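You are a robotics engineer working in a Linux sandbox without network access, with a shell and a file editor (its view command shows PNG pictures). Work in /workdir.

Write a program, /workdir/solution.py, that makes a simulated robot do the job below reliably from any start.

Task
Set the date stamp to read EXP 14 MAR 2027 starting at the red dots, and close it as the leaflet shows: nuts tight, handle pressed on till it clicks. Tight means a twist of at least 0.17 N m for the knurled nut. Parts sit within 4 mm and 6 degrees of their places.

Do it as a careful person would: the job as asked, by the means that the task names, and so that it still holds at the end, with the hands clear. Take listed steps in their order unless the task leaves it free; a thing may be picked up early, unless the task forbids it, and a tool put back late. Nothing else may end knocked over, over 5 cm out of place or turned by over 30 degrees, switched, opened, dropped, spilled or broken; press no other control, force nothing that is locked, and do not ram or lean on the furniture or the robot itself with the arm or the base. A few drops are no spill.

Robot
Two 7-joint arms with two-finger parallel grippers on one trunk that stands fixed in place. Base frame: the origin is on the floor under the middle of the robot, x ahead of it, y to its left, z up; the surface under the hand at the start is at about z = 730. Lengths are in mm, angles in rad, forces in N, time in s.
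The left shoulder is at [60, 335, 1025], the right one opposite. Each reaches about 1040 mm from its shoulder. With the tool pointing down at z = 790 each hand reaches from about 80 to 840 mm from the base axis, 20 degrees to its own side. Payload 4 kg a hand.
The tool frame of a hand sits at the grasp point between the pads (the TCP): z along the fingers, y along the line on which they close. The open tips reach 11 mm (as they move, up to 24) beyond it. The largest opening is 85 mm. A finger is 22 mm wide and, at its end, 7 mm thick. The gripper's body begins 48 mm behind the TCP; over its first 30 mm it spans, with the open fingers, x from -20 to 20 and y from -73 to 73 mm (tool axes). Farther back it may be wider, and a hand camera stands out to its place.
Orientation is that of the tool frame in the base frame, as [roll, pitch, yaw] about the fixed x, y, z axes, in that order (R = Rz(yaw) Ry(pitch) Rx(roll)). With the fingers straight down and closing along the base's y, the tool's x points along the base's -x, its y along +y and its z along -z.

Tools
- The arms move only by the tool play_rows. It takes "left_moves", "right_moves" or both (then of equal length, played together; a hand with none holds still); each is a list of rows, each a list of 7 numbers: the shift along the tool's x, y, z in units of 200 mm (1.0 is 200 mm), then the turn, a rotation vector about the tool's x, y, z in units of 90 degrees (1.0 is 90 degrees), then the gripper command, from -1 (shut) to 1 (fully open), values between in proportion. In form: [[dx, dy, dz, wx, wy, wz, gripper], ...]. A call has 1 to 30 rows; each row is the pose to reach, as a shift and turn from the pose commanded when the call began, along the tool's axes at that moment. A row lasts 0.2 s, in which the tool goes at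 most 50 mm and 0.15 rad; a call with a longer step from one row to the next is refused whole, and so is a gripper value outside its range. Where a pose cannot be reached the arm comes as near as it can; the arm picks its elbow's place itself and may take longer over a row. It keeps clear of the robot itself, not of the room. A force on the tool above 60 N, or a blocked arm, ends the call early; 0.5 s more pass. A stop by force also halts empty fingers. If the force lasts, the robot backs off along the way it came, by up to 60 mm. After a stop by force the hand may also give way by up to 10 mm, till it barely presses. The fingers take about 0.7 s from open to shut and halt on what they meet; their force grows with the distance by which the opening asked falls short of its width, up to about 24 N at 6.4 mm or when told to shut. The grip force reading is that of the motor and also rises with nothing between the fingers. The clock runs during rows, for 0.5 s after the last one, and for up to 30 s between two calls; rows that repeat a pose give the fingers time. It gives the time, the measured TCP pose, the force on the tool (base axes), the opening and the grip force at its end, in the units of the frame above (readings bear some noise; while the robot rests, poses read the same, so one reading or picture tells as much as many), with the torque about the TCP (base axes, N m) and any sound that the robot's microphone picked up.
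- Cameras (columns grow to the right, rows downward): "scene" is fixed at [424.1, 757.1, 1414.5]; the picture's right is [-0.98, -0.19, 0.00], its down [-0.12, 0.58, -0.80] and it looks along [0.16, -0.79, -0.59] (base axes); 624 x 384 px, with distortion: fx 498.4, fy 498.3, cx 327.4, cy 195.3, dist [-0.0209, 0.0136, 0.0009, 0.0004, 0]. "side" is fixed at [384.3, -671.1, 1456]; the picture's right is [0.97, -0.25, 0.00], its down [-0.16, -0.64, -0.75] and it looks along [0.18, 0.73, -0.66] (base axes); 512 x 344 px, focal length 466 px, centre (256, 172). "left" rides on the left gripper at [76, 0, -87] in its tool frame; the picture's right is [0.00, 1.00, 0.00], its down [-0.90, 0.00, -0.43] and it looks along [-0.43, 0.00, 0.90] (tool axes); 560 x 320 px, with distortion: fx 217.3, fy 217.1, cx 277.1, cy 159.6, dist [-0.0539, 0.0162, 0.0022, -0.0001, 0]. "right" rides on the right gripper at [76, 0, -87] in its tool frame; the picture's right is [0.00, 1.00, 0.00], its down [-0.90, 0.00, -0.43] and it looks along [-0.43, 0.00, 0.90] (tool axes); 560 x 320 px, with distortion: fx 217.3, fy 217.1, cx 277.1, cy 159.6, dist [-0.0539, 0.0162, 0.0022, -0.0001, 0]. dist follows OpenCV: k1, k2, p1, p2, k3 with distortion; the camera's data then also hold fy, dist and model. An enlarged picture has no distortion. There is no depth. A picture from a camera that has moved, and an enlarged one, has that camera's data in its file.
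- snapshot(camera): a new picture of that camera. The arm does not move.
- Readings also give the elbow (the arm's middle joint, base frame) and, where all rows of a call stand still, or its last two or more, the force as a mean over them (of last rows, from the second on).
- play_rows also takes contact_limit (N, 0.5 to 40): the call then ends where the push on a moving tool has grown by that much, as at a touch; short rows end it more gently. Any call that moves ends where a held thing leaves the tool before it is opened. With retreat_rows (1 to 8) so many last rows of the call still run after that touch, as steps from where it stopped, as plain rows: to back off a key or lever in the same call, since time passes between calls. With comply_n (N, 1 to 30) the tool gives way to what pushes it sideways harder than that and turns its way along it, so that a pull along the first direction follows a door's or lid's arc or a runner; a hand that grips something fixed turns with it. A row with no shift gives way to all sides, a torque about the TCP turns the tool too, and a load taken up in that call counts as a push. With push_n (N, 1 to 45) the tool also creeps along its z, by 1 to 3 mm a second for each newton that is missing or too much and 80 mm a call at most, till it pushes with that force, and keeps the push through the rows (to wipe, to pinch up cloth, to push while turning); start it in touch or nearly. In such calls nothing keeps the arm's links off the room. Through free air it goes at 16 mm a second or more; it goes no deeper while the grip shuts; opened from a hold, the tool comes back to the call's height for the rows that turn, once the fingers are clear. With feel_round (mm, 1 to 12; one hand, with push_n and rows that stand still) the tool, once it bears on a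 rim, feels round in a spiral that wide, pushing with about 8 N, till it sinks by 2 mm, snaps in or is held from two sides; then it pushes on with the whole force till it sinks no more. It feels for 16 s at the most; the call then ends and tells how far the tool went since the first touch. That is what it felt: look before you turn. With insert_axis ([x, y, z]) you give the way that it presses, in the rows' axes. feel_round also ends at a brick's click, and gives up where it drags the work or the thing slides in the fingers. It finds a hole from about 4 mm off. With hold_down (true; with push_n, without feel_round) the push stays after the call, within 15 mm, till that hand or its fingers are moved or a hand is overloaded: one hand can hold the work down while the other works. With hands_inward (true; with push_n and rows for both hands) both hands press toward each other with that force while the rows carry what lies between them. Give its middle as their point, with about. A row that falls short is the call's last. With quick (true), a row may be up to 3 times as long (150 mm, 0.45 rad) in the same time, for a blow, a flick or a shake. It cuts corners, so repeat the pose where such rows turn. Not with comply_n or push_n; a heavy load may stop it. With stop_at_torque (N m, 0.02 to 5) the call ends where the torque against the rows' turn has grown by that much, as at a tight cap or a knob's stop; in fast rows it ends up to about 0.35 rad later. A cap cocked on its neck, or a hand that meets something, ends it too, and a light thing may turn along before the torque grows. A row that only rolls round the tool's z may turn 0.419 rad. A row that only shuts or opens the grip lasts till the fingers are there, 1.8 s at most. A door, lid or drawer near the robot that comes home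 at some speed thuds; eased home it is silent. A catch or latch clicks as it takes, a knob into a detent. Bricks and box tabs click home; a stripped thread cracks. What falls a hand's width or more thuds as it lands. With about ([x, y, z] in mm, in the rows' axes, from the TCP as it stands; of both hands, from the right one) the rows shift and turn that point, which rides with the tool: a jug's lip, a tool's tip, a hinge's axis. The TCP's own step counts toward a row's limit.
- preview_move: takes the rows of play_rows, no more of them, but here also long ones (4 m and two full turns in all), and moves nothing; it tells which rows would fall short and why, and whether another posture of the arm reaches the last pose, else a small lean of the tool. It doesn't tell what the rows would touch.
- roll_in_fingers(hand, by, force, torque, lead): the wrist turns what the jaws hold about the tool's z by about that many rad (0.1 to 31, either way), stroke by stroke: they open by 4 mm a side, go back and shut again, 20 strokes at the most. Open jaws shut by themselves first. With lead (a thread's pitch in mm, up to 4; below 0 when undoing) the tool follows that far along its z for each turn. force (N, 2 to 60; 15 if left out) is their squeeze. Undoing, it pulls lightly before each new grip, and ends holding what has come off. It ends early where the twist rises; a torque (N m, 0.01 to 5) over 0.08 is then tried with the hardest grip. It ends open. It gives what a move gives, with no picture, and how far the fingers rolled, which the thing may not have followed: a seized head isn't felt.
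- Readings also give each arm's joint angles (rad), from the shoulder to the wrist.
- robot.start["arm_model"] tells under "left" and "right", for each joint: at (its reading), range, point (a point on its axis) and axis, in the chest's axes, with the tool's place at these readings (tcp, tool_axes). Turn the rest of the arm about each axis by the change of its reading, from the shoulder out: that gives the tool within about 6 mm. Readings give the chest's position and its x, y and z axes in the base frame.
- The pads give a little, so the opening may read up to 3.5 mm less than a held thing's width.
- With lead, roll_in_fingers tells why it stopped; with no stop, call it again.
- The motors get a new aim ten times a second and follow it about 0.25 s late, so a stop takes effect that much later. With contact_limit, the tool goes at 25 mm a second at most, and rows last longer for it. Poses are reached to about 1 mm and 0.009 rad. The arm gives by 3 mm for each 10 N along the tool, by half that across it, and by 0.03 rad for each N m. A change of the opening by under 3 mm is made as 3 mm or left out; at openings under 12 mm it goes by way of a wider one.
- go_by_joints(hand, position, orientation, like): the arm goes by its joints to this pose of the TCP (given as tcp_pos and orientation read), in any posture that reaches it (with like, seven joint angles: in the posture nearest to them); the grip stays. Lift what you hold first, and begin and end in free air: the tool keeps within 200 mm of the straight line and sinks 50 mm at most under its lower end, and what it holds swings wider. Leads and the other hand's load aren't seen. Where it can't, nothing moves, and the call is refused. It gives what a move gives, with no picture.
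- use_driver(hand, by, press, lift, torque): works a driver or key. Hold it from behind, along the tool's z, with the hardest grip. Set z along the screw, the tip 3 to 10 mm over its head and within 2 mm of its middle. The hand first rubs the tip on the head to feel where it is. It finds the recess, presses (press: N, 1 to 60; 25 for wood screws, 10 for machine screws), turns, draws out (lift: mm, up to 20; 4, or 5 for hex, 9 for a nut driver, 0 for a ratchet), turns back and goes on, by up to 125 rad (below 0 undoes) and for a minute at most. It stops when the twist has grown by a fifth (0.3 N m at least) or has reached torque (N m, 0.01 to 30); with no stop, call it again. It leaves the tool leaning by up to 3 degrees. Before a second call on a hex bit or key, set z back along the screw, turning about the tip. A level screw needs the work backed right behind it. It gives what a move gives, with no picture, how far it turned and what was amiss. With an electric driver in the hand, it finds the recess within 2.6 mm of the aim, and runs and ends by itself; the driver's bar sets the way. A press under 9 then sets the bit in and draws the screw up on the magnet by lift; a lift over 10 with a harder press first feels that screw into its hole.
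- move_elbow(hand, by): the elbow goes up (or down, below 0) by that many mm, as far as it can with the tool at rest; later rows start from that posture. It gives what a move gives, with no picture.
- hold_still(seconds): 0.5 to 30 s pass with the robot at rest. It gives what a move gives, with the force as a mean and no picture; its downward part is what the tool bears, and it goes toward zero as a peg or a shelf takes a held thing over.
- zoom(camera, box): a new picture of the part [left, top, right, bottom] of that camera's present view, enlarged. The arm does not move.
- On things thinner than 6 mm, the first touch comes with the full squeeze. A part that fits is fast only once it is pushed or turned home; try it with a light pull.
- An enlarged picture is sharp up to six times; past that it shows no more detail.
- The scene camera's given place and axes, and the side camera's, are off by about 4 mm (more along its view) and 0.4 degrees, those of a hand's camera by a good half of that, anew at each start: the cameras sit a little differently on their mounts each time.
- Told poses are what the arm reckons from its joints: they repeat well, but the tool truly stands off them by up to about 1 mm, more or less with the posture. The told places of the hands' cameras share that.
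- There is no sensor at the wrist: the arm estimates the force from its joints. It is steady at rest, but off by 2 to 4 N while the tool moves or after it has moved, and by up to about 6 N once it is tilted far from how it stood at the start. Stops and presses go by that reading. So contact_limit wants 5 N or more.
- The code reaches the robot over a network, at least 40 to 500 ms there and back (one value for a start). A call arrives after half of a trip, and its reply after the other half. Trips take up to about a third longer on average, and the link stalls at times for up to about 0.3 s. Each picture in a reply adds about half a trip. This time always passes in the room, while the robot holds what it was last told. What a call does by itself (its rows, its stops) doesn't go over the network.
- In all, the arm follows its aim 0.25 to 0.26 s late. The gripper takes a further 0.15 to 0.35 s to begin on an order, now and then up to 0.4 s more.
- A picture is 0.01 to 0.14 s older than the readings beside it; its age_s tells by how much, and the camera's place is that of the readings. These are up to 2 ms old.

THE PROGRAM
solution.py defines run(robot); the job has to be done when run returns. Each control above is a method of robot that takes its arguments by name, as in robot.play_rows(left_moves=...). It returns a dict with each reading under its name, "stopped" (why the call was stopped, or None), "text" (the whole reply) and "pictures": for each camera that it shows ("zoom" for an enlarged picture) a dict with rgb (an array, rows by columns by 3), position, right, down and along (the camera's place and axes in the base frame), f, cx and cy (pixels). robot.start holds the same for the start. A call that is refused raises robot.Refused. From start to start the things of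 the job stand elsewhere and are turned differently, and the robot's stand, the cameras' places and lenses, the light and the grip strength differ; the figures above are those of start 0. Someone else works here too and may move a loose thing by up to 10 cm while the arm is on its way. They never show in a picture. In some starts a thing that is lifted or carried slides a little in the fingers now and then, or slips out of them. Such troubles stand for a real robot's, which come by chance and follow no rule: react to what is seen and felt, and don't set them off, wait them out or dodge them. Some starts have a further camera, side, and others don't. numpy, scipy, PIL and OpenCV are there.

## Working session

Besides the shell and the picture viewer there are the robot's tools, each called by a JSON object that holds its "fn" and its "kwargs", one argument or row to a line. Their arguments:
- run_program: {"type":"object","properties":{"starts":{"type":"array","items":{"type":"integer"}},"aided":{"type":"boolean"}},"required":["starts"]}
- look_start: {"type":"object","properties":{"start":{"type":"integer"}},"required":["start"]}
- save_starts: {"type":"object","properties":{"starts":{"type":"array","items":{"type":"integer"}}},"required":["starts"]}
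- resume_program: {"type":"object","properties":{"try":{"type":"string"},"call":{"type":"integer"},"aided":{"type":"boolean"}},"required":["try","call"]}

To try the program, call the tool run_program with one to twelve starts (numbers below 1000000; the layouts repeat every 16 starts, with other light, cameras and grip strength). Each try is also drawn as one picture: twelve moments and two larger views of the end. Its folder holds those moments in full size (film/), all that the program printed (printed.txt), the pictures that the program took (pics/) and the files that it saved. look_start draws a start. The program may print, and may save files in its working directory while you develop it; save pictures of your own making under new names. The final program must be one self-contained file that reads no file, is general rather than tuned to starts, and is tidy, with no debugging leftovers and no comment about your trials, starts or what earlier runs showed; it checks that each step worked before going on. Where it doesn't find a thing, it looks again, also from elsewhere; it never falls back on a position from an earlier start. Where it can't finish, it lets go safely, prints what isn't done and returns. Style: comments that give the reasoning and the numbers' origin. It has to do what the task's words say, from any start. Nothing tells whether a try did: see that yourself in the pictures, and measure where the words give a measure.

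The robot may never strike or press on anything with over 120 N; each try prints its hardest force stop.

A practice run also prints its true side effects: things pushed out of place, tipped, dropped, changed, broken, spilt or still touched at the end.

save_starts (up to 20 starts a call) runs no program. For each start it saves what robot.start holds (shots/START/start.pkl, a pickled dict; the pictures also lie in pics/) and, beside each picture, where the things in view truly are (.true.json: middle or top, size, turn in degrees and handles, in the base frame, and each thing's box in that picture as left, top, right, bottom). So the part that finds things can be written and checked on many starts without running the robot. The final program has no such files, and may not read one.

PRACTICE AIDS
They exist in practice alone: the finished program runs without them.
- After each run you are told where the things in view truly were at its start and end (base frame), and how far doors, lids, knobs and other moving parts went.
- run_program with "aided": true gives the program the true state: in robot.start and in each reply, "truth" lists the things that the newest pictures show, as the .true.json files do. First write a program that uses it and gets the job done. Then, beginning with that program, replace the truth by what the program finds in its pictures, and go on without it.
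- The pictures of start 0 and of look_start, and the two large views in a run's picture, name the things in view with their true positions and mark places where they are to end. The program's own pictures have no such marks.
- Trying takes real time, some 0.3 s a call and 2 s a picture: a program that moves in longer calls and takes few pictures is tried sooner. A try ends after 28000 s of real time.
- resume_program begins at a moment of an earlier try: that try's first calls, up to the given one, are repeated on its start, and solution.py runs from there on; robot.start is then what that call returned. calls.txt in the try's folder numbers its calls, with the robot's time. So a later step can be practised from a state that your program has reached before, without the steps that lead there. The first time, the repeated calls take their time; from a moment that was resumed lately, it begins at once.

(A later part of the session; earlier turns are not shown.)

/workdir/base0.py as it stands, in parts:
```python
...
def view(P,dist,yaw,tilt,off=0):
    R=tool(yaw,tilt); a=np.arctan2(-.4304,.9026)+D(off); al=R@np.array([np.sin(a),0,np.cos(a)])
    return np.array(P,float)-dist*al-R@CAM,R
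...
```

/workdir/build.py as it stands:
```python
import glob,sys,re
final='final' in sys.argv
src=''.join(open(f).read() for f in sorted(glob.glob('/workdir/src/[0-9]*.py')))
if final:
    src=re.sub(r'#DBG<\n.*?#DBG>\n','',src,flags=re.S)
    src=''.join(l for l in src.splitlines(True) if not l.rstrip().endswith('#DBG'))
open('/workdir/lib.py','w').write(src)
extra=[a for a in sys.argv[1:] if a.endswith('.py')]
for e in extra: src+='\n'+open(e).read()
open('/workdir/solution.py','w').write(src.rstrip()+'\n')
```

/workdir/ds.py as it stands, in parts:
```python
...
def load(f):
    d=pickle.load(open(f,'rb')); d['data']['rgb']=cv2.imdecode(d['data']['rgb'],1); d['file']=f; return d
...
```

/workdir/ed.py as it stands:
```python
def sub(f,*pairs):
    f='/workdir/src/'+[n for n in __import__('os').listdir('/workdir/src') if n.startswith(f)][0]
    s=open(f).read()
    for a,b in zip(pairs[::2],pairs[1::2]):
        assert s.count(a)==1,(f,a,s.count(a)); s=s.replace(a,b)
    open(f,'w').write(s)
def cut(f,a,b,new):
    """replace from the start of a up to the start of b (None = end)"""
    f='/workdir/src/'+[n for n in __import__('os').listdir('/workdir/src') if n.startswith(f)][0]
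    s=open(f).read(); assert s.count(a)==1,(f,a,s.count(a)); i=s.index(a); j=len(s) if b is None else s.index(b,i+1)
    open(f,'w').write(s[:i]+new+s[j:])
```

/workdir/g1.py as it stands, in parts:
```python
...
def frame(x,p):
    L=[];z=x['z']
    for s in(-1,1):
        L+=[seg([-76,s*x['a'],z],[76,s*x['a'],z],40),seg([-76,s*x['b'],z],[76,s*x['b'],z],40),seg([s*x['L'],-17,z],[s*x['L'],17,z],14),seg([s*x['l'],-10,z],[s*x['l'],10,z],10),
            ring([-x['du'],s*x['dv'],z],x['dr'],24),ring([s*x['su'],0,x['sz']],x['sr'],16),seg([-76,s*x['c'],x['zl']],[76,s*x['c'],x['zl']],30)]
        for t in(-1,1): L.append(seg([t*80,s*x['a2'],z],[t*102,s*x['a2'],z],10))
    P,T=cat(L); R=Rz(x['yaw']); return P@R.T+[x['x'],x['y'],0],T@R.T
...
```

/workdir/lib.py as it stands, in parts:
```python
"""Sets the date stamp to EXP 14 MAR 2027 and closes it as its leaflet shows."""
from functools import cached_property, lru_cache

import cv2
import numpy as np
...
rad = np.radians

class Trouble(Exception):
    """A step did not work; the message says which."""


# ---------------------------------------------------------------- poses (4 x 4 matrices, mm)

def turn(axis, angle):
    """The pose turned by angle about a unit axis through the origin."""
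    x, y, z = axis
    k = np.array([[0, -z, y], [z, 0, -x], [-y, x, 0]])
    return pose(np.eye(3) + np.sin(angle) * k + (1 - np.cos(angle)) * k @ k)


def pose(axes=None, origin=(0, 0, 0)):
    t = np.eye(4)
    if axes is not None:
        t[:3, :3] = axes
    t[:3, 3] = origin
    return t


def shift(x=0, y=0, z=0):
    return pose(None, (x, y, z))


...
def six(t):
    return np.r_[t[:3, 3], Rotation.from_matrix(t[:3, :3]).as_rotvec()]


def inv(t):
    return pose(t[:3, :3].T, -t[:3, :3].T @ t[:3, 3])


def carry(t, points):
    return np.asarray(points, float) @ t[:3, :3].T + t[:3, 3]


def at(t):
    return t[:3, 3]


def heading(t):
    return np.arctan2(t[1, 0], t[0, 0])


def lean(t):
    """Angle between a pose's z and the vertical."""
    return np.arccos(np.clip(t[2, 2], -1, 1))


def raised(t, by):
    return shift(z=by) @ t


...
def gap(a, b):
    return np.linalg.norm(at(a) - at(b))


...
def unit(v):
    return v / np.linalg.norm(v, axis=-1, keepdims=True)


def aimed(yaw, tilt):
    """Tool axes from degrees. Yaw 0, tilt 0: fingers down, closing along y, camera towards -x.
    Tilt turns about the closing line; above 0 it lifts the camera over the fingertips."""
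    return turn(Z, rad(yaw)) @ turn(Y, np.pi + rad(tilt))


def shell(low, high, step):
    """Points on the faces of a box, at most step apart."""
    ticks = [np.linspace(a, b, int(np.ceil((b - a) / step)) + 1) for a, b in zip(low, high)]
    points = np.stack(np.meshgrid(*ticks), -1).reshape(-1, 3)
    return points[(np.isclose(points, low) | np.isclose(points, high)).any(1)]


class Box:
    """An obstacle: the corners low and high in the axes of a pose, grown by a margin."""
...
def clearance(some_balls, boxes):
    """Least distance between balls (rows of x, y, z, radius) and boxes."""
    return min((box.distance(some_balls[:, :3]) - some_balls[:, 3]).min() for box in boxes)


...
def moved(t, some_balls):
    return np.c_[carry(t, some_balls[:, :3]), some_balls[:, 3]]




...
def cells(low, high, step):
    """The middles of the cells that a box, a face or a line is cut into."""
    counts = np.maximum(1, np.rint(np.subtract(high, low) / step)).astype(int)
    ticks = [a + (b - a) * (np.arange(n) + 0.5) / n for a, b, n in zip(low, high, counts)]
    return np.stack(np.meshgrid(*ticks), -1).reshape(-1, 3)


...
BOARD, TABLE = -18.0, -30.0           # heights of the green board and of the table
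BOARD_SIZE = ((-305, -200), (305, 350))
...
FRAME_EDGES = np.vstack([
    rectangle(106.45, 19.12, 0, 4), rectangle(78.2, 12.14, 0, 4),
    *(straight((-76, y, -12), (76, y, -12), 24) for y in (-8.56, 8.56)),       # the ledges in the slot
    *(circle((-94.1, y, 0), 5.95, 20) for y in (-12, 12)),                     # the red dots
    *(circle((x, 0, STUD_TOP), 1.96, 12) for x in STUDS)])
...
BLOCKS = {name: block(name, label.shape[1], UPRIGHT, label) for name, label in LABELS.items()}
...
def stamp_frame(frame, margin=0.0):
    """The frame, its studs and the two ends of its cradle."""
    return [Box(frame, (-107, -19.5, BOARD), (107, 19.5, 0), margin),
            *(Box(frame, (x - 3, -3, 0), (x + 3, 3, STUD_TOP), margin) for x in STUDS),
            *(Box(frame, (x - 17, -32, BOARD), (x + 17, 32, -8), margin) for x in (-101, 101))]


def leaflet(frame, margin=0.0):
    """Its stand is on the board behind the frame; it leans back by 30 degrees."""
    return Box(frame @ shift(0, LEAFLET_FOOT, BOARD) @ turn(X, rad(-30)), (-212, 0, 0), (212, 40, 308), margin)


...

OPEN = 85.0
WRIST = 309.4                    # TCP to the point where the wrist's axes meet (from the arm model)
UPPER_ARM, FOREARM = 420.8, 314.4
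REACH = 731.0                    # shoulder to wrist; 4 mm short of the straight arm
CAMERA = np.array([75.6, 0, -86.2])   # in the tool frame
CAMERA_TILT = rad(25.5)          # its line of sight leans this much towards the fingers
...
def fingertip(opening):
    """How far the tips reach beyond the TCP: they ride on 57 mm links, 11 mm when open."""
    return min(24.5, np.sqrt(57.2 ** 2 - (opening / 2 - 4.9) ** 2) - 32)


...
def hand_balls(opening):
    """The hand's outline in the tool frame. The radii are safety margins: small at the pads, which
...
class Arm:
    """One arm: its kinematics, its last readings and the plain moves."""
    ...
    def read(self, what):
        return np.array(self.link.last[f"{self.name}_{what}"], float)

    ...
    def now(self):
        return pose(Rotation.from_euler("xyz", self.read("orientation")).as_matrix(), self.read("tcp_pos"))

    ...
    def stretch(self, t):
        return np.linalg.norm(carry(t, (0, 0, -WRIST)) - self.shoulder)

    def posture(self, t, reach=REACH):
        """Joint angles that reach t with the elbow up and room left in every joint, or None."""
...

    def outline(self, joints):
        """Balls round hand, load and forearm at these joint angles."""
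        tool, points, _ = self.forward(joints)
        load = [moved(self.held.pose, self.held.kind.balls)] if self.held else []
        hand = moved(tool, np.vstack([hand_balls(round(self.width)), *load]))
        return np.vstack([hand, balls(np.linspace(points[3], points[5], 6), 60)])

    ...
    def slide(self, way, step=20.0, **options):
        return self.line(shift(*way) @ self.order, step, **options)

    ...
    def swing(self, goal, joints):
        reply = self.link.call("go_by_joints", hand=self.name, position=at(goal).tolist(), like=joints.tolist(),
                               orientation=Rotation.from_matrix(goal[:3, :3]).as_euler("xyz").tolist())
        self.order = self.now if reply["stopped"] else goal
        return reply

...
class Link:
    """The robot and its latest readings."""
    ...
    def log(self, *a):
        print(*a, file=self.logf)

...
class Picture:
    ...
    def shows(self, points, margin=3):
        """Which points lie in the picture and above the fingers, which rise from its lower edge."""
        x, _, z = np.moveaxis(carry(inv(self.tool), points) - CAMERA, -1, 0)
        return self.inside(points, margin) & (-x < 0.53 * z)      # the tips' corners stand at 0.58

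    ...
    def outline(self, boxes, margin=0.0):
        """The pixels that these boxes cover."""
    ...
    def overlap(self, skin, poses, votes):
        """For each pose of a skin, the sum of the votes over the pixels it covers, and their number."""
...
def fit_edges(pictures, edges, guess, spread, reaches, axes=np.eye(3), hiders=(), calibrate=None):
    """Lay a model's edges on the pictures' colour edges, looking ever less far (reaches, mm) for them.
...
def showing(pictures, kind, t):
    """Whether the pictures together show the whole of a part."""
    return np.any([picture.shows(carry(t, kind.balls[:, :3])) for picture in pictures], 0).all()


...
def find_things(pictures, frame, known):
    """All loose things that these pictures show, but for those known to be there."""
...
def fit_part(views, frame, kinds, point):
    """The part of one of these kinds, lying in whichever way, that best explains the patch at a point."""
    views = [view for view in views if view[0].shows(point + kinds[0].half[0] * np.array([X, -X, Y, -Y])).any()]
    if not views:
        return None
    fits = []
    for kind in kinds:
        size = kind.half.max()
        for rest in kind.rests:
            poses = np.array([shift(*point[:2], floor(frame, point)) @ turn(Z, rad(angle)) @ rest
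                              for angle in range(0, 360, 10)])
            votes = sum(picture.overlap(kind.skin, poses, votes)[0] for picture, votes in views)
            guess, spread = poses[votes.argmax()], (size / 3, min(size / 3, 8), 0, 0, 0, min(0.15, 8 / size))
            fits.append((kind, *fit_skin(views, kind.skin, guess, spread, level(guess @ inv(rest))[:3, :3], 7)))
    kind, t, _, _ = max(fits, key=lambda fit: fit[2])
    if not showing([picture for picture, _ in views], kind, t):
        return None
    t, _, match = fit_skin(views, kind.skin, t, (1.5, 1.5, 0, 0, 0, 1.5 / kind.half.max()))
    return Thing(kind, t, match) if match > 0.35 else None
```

```bash
cd /workdir && python3 - <<'E'
from ed import *
sub('50','''    kind, t, _, _ = max(fits, key=lambda fit: fit[2])
''','''    # shadows and reflections blur the outline, so a nut or wedge counts as tipped only if that fits clearly better
    kind, t, _, _ = max(fits, key=lambda fit: fit[2] * (1.4 if fit[0].edges is not None and lean(fit[1]) < 0.1 else 1))
''','match > 0.35 else None','match > 0.2 else None')
E
cat > src/60_grasps.py <<'E'


# ---------------------------------------------------------------- grasps

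class Grasp:
    """The tool's pose in a part's axes, the width between the pads and how well they cover the part (to 1).
    fits: whether the part can go into the stamp in this grasp."""

    def __init__(self, t, width, cover, fits):
        self.pose, self.width, self.cover, self.fits = t, width, cover, fits


@lru_cache(maxsize=None)
def grasps(kind):
    """The grasps of a kind: from all round each closing line, more or less deep and off the middle."""
    result = []
    angles = [0, 180] + [sign * angle for angle in (10, 20, 30, 45, 60, 75, 90, 105, 120, 135, 150) for sign in (1, -1)]
    for side, (spin, width, low, high) in enumerate(kind.sides):
        touch, is_line, tip = cells(low, high, 1), low[0] == high[0], fingertip(width)
        for flip, angle, aside, deep in product((0,) if len(kind.spins) > 1 else (0, 180), angles,
                                                (0, -5.5, 5.5), (-5, -2, 1, 3.5, 7, 12)):
            t = shift(*touch.mean(0)) @ aimed(flip, angle) @ shift(aside, 0, deep - tip)
            x, _, z = carry(inv(t), touch).T
            # 10 mm of a line or 200 mm^2 of a face under the pad hold a part well
            cover = min(1, np.sum((np.abs(x) < 11) & (z < tip - 0.5)) / (10 if is_line else 200))
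            fits = side == 0 and abs(angle) <= kind.slant and not (is_line and aside)
            if cover > 0.55:
                result.append(Grasp(turn(Z, rad(spin)) @ t, width, cover - abs(aside) / 50, fits))
    return result


def tool_lean(t):
    """Angle between the fingers and straight down."""
    return np.pi - lean(t)


def usable(kind, t):
    """The grasps of a part at this pose that close level and come from above, the best first."""
    tools = [(grasp, t @ grasp.pose) for grasp in grasps(kind)]
    tools = [(grasp, tool) for grasp, tool in tools if abs(tool[2, 1]) < 0.2 and tool_lean(tool) < rad(57)]
    return [grasp for grasp, tool in sorted(tools, key=lambda pair: tool_lean(pair[1]) - pair[0].cover)]


def backed(t, by):
    return t @ shift(z=-by)


def reach_for(arm, kind, grasp, t, boxes, gaps):
    """A tool pose from which this arm takes or leaves a part at pose t in this grasp without touching
    any of the boxes, and the opening to come or go with (gaps: the room beside the pads to try); or None."""
    spins = kind.spins if lean(t) < 0.3 else kind.spins[::max(1, len(kind.spins) // 2)]
    tools = [tool for tool in t @ spins @ grasp.pose if arm.stretch(raised(tool, LIFT)) < REACH]
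    # the last joint has most room when the camera is on the side away from the shoulder
    tools.sort(key=lambda tool: -tool[:2, 0] @ (at(tool) - arm.shoulder)[:2])
    near = [box for box in boxes if box.distance(at(t)) < 160]
    for tool in tools:
        if clearance(moved(tool, hand_balls(grasp.width)), near) < 0:
            if tool_lean(tool) > 0.1 and clearance(moved(tool, hand_balls(grasp.width)), near[:1]) < 0:
                return None           # it is the table that is in the way, and no other turn helps
            continue
        for opening in grasp.width + 2 * np.array(gaps):
            swept = np.vstack([moved(place, hand_balls(opening)) for place in
                               (tool, backed(tool, 12), backed(tool, 30), raised(tool, 15))])
            if clearance(swept, near) >= 0:
                joints = arm.posture(tool)
                if (joints is not None and clearance(arm.outline(joints, opening), boxes) >= 0
                        and arm.posture(raised(tool, LIFT)) is not None):
                    return tool, opening
                break
    return None
E
python3 - <<'E'
from ed import *
sub('00','lru_cache\n','lru_cache\nfrom itertools import product\n')
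sub('30','''    def outline(self, joints):''','''    def outline(self, joints, opening):''','hand_balls(round(self.width)), *load','hand_balls(round(opening)), *load',
'CAMERA = np.array','LIFT = 50.0                      # takes a part from the board to over the tops of all the others\nCAMERA = np.array')
E
cat > src/70_bench.py <<'E'


# ---------------------------------------------------------------- moving about and looking

class Bench:
    """The two arms and what is known of the work: the frame, the loose things and those fitted."""

    def __init__(self, robot):
        self.link = Link(robot)
        self.arms = [Arm(self.link, "left"), Arm(self.link, "right")]
        self.active = None            # one arm works at a time while the other waits in its parking place
        self.frame = None
        self.things, self.fitted = [], []

    def room(self):
        """What the whole arm has to keep clear of."""
        base = np.eye(4)
        walls = [Box(base, (-500, y - 100, 0), (1500, y + 100, 2000)) for y in (-640, 640)]     # beyond the table
        if self.frame is None:        # not yet seen, so stay above the leaflet's height
            return walls + [Box(base, (150, -900, 0), (1500, 900, START_HEIGHT + 280))]
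        return walls + [leaflet(self.frame, 6)]

    def obstacles(self, but=None, margin=2.5):
        """What the fingers have to keep clear of, the table first."""
        return [Box(self.frame, (-700, -500, -200), (700, 600, TABLE + 1.5)),
                Box(self.frame, (*BOARD_SIZE[0], TABLE), (*BOARD_SIZE[1], BOARD + 1.5)),
                *stamp_frame(self.frame, 1.5), *self.room(),
                *(box for thing in self.fitted for box in thing.boxes()),
                *(box for thing in self.things if thing is not but for box in thing.boxes(margin))]

    def skyline(self):
        """What to stay above on the way: the height of a standing block anywhere, and all that is taller."""
        if self.frame is None:
            return self.room()
        top = self.frame[2, 3] + BOARD + 38
        return [Box(np.eye(4), (100, -900, 0), (1500, 900, top)), *self.room(),
                *(box for box in stamp_frame(self.frame, 5)[1:3]),
                *(box for thing in self.things + self.fitted for box in thing.boxes(4)
                  if carry(box.pose, shell(-box.half, box.half, 1e3))[:, 2].max() > top)]

    def parking(self, arm):
        return shift(370, arm.side * 400, START_HEIGHT + 440) @ aimed(180 + arm.side * 10, 0)

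    def park(self, arm):
        self.travel(arm, self.parking(arm))
        self.active = None

    def travel(self, arm, goal):
        """Go to a pose in free air by the joints, over higher poses where the direct way is not clear."""
        if self.active not in (None, arm):
            self.park(self.active)
        self.active = arm
        boxes, start = self.skyline(), arm.read("joint angles")

        def above(t, by):
            """Higher, and nearer to the shoulder as far as the reach wants it."""
            inward = unit((arm.shoulder - at(t)) * (1, 1, 0))
            return next((higher for back in range(0, 200, 20)
                         if arm.stretch(higher := shift(*back * inward + by * Z) @ t) < REACH - 10), t)

        def room(joints):
            return clearance(arm.outline(joints, arm.width), boxes)

        def clear(a, b):
            least = min(0, room(a) - 1, room(b) - 1)      # the ends have been checked against the things themselves
            return all(room(joints) >= least for joints in np.linspace(a, b, int(np.abs(b - a).max() / 0.06) + 2))

        up, over = above(arm.now, 50), above(goal, 50)
        high, high_over = above(arm.now, 150), above(goal, 150)
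        for route in ([], [up], [over], [up, over], [high, high_over], [up, high, self.parking(arm), high_over, over]):
            postures = [arm.posture(t) for t in route + [goal]]
            if any(joints is None for joints in postures) or any(room(joints) < 0 for joints in postures[:-1]):
                continue
            if all(map(clear, [start] + postures, postures)):
                try:
                    for t, joints in zip(route + [goal], postures):
                        arm.swing(t, joints)
                    return
                except self.link.robot.Refused as refusal:
                    self.link.log("refused", refusal)  #DBG
                    start = arm.read("joint angles")
        raise Trouble(f"no clear way for the {arm.name} arm")

    def go_look(self, point, distance, arm=None, yaw=0, tilt=15):
        """Bring a camera to this distance from a point, as nearly as can be with the given tilt and yaw
        (from facing away from the shoulder); at tilt 15 it looks straight down. Returns the arm."""
        views = []
        for other, turned, tilted, farther in product([arm] if arm else self.arms, range(-150, 180, 30),
                                                      range(-5, 60, 10), (0, 60)):
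            away = np.degrees(np.arctan2(*(point - other.shoulder)[1::-1]))
            axes = aimed(30 * round(away / 30) + 180 + turned, tilted)
            sight = carry(axes, (-np.sin(rad(15)), 0, np.cos(rad(15))))      # the middle of the view above the fingers
            t = shift(*point - (distance + farther) * sight - carry(axes, CAMERA)) @ axes
            cost = abs(tilted - tilt) + abs(turned - yaw) / 6 + farther / 4 + 14 * (self.active not in (None, other))
            views.append((cost + other.stretch(t) / 1000, other, t))
        for _, other, t in sorted(views, key=lambda view: view[0]):
            joints = other.posture(t, REACH - 10)
            if joints is not None and clearance(other.outline(joints, other.width), self.skyline()) > 5:
                try:
                    self.travel(other, t)
                    return other
                except Blocked:
                    continue
        raise Trouble("a place on the board cannot be looked at")

    def find_frame(self):
        """Find the frame, then learn from several views of it how each hand's camera really sits."""
        for arm in self.arms:
            arm.slide((0, 0, START_HEIGHT + 420 - arm.now[2, 3]), 40)
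        for arm in self.arms:
            self.park(arm)
        for x, y in ((640, 0), (640, 220), (640, -220), (450, 0)):
            point = np.array([x, y, START_HEIGHT + 30])
            picture = self.go_look(point, 460, tilt=25).picture(point, 430)
            self.frame = find_frame(picture, point[2])
            if self.frame is not None:
                break
        else:
            raise Trouble("the stamp's frame was not found")
        for arm in sorted(self.arms, key=lambda arm: arm is not self.active):
            pictures = []
            # opposite turns tell the camera's offset from the frame's place, opposite tilts tell the heights
            for distance, yaw, tilt in ((200, -90, 45), (290, -30, 15), (170, 30, 15), (200, 90, 45)):
                self.go_look(at(self.frame), distance, arm, yaw, tilt)
                pictures += [arm.picture(carry(self.frame, (x, 0, 10)), span) for x, span in ((0, 170), (-85, 85), (85, 85))]
            for picture in pictures[::3]:
                self.link.log("cal", at(picture.tool).round(), np.degrees([heading(picture.tool), tool_lean(picture.tool)]).round())  #DBG
            self.frame, share = fit_edges(pictures, FRAME_EDGES, self.frame, (5, 5, 8, 0, 0, 0.05),
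                                          (6, 5, 3, 2, 1, 1, 0.7), calibrate=arm)
            self.link.log("frame", arm.name, at(self.frame).round(2), np.degrees(heading(self.frame)).round(2), share, (six(arm.mount) * (1, 1, 1, 1e3, 1e3, 1e3)).round(2))  #DBG
            if share < 0.6:
                raise Trouble(f"the frame does not look as it should to the {arm.name} camera")

    def take_stock(self, pictures):
        """Bring the list of loose things up to date with these pictures."""
        found = find_things(pictures, self.frame, self.fitted)

        def gone(old):
            votes, area = sum(np.ravel(picture.overlap(old.kind.skin, old.pose[None], picture.votes)) for picture in pictures)
            return (any(gap(old.pose, new.pose) < 12 for new in found)
                    or showing(pictures, old.kind, old.pose) and votes < -0.3 * area)

        self.things = [old for old in self.things if not gone(old)] + found
        self.link.log("stock", *[f"{t.kind.name}{at(t.pose).round().astype(int).tolist()}/{np.degrees(lean(t.pose)):.0f}:{t.match:.2f}" for t in found])  #DBG
        return found

    def survey(self, places):
        """Look down on each of these places (x, y in the frame's axes) that is not yet well seen."""
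        pictures = []
        for place in places:
            point = carry(self.frame, (*place, 0))
            patch = point + shell((-75, -75, 0), (75, 75, 0), 75)
            if not pictures or not np.any([picture.shows(patch) for picture in pictures], 0).all():
                pictures.append(self.go_look(point, 340).picture(point, 230))
        self.take_stock(pictures)

    def survey_board(self, offset=0):
        rows = [[(x + offset, y + offset / 2) for y in (-150, -25, 100)] for x in (-270, -135, 0, 135, 270)]
        places = [place for k, row in enumerate(rows) for place in row[::(-1) ** k]]
        self.survey(places if gap(self.frame @ shift(-100), self.arms[self.active is self.arms[1]].now)
                    < gap(self.frame @ shift(100), self.arms[self.active is self.arms[1]].now) else places[::-1])
E
python3 - <<'E'
from ed import *
sub('10','''class Trouble(Exception):
    """A step did not work; the message says which."""
''','''class Trouble(Exception):
    """A step did not work; the message says which."""


class Blocked(Trouble):
    """There is no clear way to where the hand should go."""
''')
sub('70','raise Trouble(f"no clear way','raise Blocked(f"no clear way')
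sub('30','OPEN = 85.0\n','OPEN = 85.0\nSTART_HEIGHT = 730.0             # of the table, by the task\n')
E
cat > exp3.py <<'E'
def run(robot):
    b=Bench(robot); b.find_frame(); b.survey_board()
    import pickle; pickle.dump((b.frame,[a.mount for a in b.arms],[(t.kind.name,t.kind.half,t.pose) for t in b.things]),open('state.pkl','wb'))
E
python3 build.py exp3.py
cat > fake.py <<'E'
import pickle,numpy as np
from scipy.spatial.transform import Rotation as R
class FR:
    class Refused(Exception): pass
    def __init__(s,n): s.start=pickle.load(open(f'/workdir/shots/{n}/start.pkl','rb'))
E
python3 -c "import lib; print([(k.name,len(lib.grasps(k))) for k in (lib.BLOCKS['2'],lib.NUT,lib.HANDLE,lib.PLATE,lib.WEDGE)], len(lib.hand_balls(22)))"; python3 -m pyflakes lib.py 2>&1 | head
```

```text
[('2', 1518), ('nut', 288), ('handle', 288), ('plate', 326), ('wedge', 708)] 384
python3.13: No module named pyflakes
```

{"fn": "run_program", "kwargs": {
  "starts": [12,2]
}}

```text
start 12: the program ran to its end; ended at 122 s after 67 calls; force stops 0; side effects: none; picture: runs/013_start12/film.png
truly, at the start (base frame, mm): expiry type block middle [669.0, -75.0, 758.0], turned -38.0 degrees; figure one type block middle [347.0, -9.0, 758.0], turned 160.0 degrees; figure four type block middle [465.0, 12.0, 758.0], turned -79.0 degrees; march type block middle [651.0, -124.0, 758.0], turned -137.0 degrees; figure two type block middle [884.0, 68.0, 758.0], turned -46.0 degrees; figure zero type block middle [512.0, -175.0, 758.0], turned -35.0 degrees; figure two type block middle [445.0, 88.0, 758.0], turned -31.0 degrees; figure seven type block middle [373.0, -118.0, 758.0], turned 34.0 degrees; brass wedge middle [834.0, -100.0, 756.0], turned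 155.0 degrees; clear back plate middle [625.0, 90.0, 755.0], turned 0.0 degrees; knurled nut middle [367.0, 120.0, 748.0], turned -59.0 degrees; knurled nut middle [394.0, 47.0, 748.0], turned -175.0 degrees; stamp handle middle [853.0, 24.0, 757.0], turned 159.0 degrees; leaflet middle [625.0, 234.0, 875.0], turned 0.0 degrees; figure five type block middle [590.0, -135.0, 758.0], turned 3.0 degrees; stamp frame middle [625.0, -5.0, 772.0], turned 0.0 degrees
truly, at the end (base frame, mm): expiry type block middle [669.0, -75.0, 758.0], turned -38.0 degrees; figure one type block middle [347.0, -9.0, 758.0], turned 160.0 degrees; figure four type block middle [465.0, 12.0, 758.0], turned -79.0 degrees; march type block middle [651.0, -124.0, 758.0], turned -137.0 degrees; figure two type block middle [884.0, 68.0, 758.0], turned -46.0 degrees; figure zero type block middle [512.0, -175.0, 758.0], turned -35.0 degrees; figure two type block middle [445.0, 88.0, 758.0], turned -31.0 degrees; figure seven type block middle [373.0, -118.0, 758.0], turned 34.0 degrees; brass wedge middle [834.0, -100.0, 756.0], turned 155.0 degrees; clear back plate middle [625.0, 90.0, 755.0], turned 0.0 degrees; knurled nut middle [367.0, 120.0, 748.0], turned -59.0 degrees; knurled nut middle [394.0, 47.0, 748.0], turned -175.0 degrees; stamp handle middle [853.0, 24.0, 757.0], turned 159.0 degrees; leaflet middle [625.0, 234.0, 875.0], turned 0.0 degrees; figure three type block middle [865.0, -55.0, 758.0], turned 0.0 degrees; green work board middle [625.0, 70.0, 740.0], turned 0.0 degrees
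truly, parts that move: door lever turns from 0 (shut) to 40 (open) degrees: -0 at the start, -0 to -0 on the way, -0 at the end

start 2: the program crashed; ended at 2 s after 2 calls; force stops 0; side effects: none; picture: runs/013_start2/film.png
truly, at the start (base frame, mm): expiry type block middle [513.0, -263.0, 758.0], turned -21.0 degrees; figure one type block middle [625.0, 120.0, 758.0], turned -44.0 degrees; figure four type block middle [607.0, -106.0, 758.0], turned 66.0 degrees; march type block middle [507.0, 66.0, 758.0], turned 164.0 degrees; figure two type block middle [629.0, 78.0, 758.0], turned -68.0 degrees; figure zero type block middle [508.0, -100.0, 758.0], turned -172.0 degrees; figure two type block middle [720.0, 337.0, 745.0], turned -90.0 degrees; figure seven type block middle [794.0, 208.0, 758.0], turned 53.0 degrees; brass wedge middle [496.0, -219.0, 756.0], turned -155.0 degrees; clear back plate middle [749.0, 11.0, 755.0], turned -86.0 degrees; knurled nut middle [807.0, 272.0, 748.0], turned 15.0 degrees; knurled nut middle [716.0, 197.0, 748.0], turned -115.0 degrees; stamp handle middle [714.0, -143.0, 757.0], turned 77.0 degrees; may type block middle [555.0, -140.0, 758.0], turned -95.0 degrees; figure three type block middle [645.0, -215.0, 758.0], turned -90.0 degrees; figure five type block middle [565.0, 60.0, 758.0], turned -87.0 degrees
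truly, at the end (base frame, mm): expiry type block middle [513.0, -263.0, 758.0], turned -21.0 degrees; figure one type block middle [625.0, 120.0, 758.0], turned -44.0 degrees; figure four type block middle [607.0, -106.0, 758.0], turned 66.0 degrees; march type block middle [507.0, 66.0, 758.0], turned 164.0 degrees; figure two type block middle [629.0, 78.0, 758.0], turned -68.0 degrees; figure zero type block middle [508.0, -100.0, 758.0], turned -172.0 degrees; figure two type block middle [720.0, 337.0, 745.0], turned -90.0 degrees; figure seven type block middle [794.0, 208.0, 758.0], turned 53.0 degrees; brass wedge middle [496.0, -219.0, 756.0], turned -155.0 degrees; clear back plate middle [749.0, 11.0, 755.0], turned -86.0 degrees; knurled nut middle [807.0, 272.0, 748.0], turned 15.0 degrees; knurled nut middle [716.0, 197.0, 748.0], turned -115.0 degrees; stamp handle middle [714.0, -143.0, 757.0], turned 77.0 degrees; may type block middle [555.0, -140.0, 758.0], turned -95.0 degrees; figure three type block middle [645.0, -215.0, 758.0], turned -90.0 degrees
Traceback (most recent call last):
  File "solution.py", line 1201, in run
    b=Bench(robot); b.find_frame(); b.survey_board()
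                    ~~~~~~~~~~~~^^
  File "solution.py", line 1148, in find_frame
    self.park(arm)
    ~~~~~~~~~^^^^^
  File "solution.py", line 1082, in park
    self.travel(arm, self.parking(arm))
    ~~~~~~~~~~~^^^^^^^^^^^^^^^^^^^^^^^^
  File "solution.py", line 1119, in travel
    raise Blocked(f"no clear way for the {arm.name} arm")
<run_path>.Blocked: no clear way for the left arm
```

```bash
cd /workdir; ls; wc -l src/*
```

```text
__pycache__
base0.py
build.py
cal4.pkl
cal7.pkl
ds.py
ed.py
exp1.py
exp2.py
exp3.py
expc.py
fake.py
g1.py
g2.py
g3.py
geo.py
labels.pkl
lib.py
mksheet.py
mont.py
pics
runs
shots
solution.py
src
start0
t1.py
t10.py
t2.py
t3.py
t4.py
t5.py
t6.py
t7.py
t8.py
t9.py
v
    8 src/00_head.py
  123 src/10_geometry.py
   63 src/15_labels.py
  162 src/20_parts.py
  211 src/30_arm.py
  140 src/40_picture.py
  104 src/45_fitting.py
  156 src/50_finding.py
   70 src/60_grasps.py
  161 src/70_bench.py
 1198 total
```

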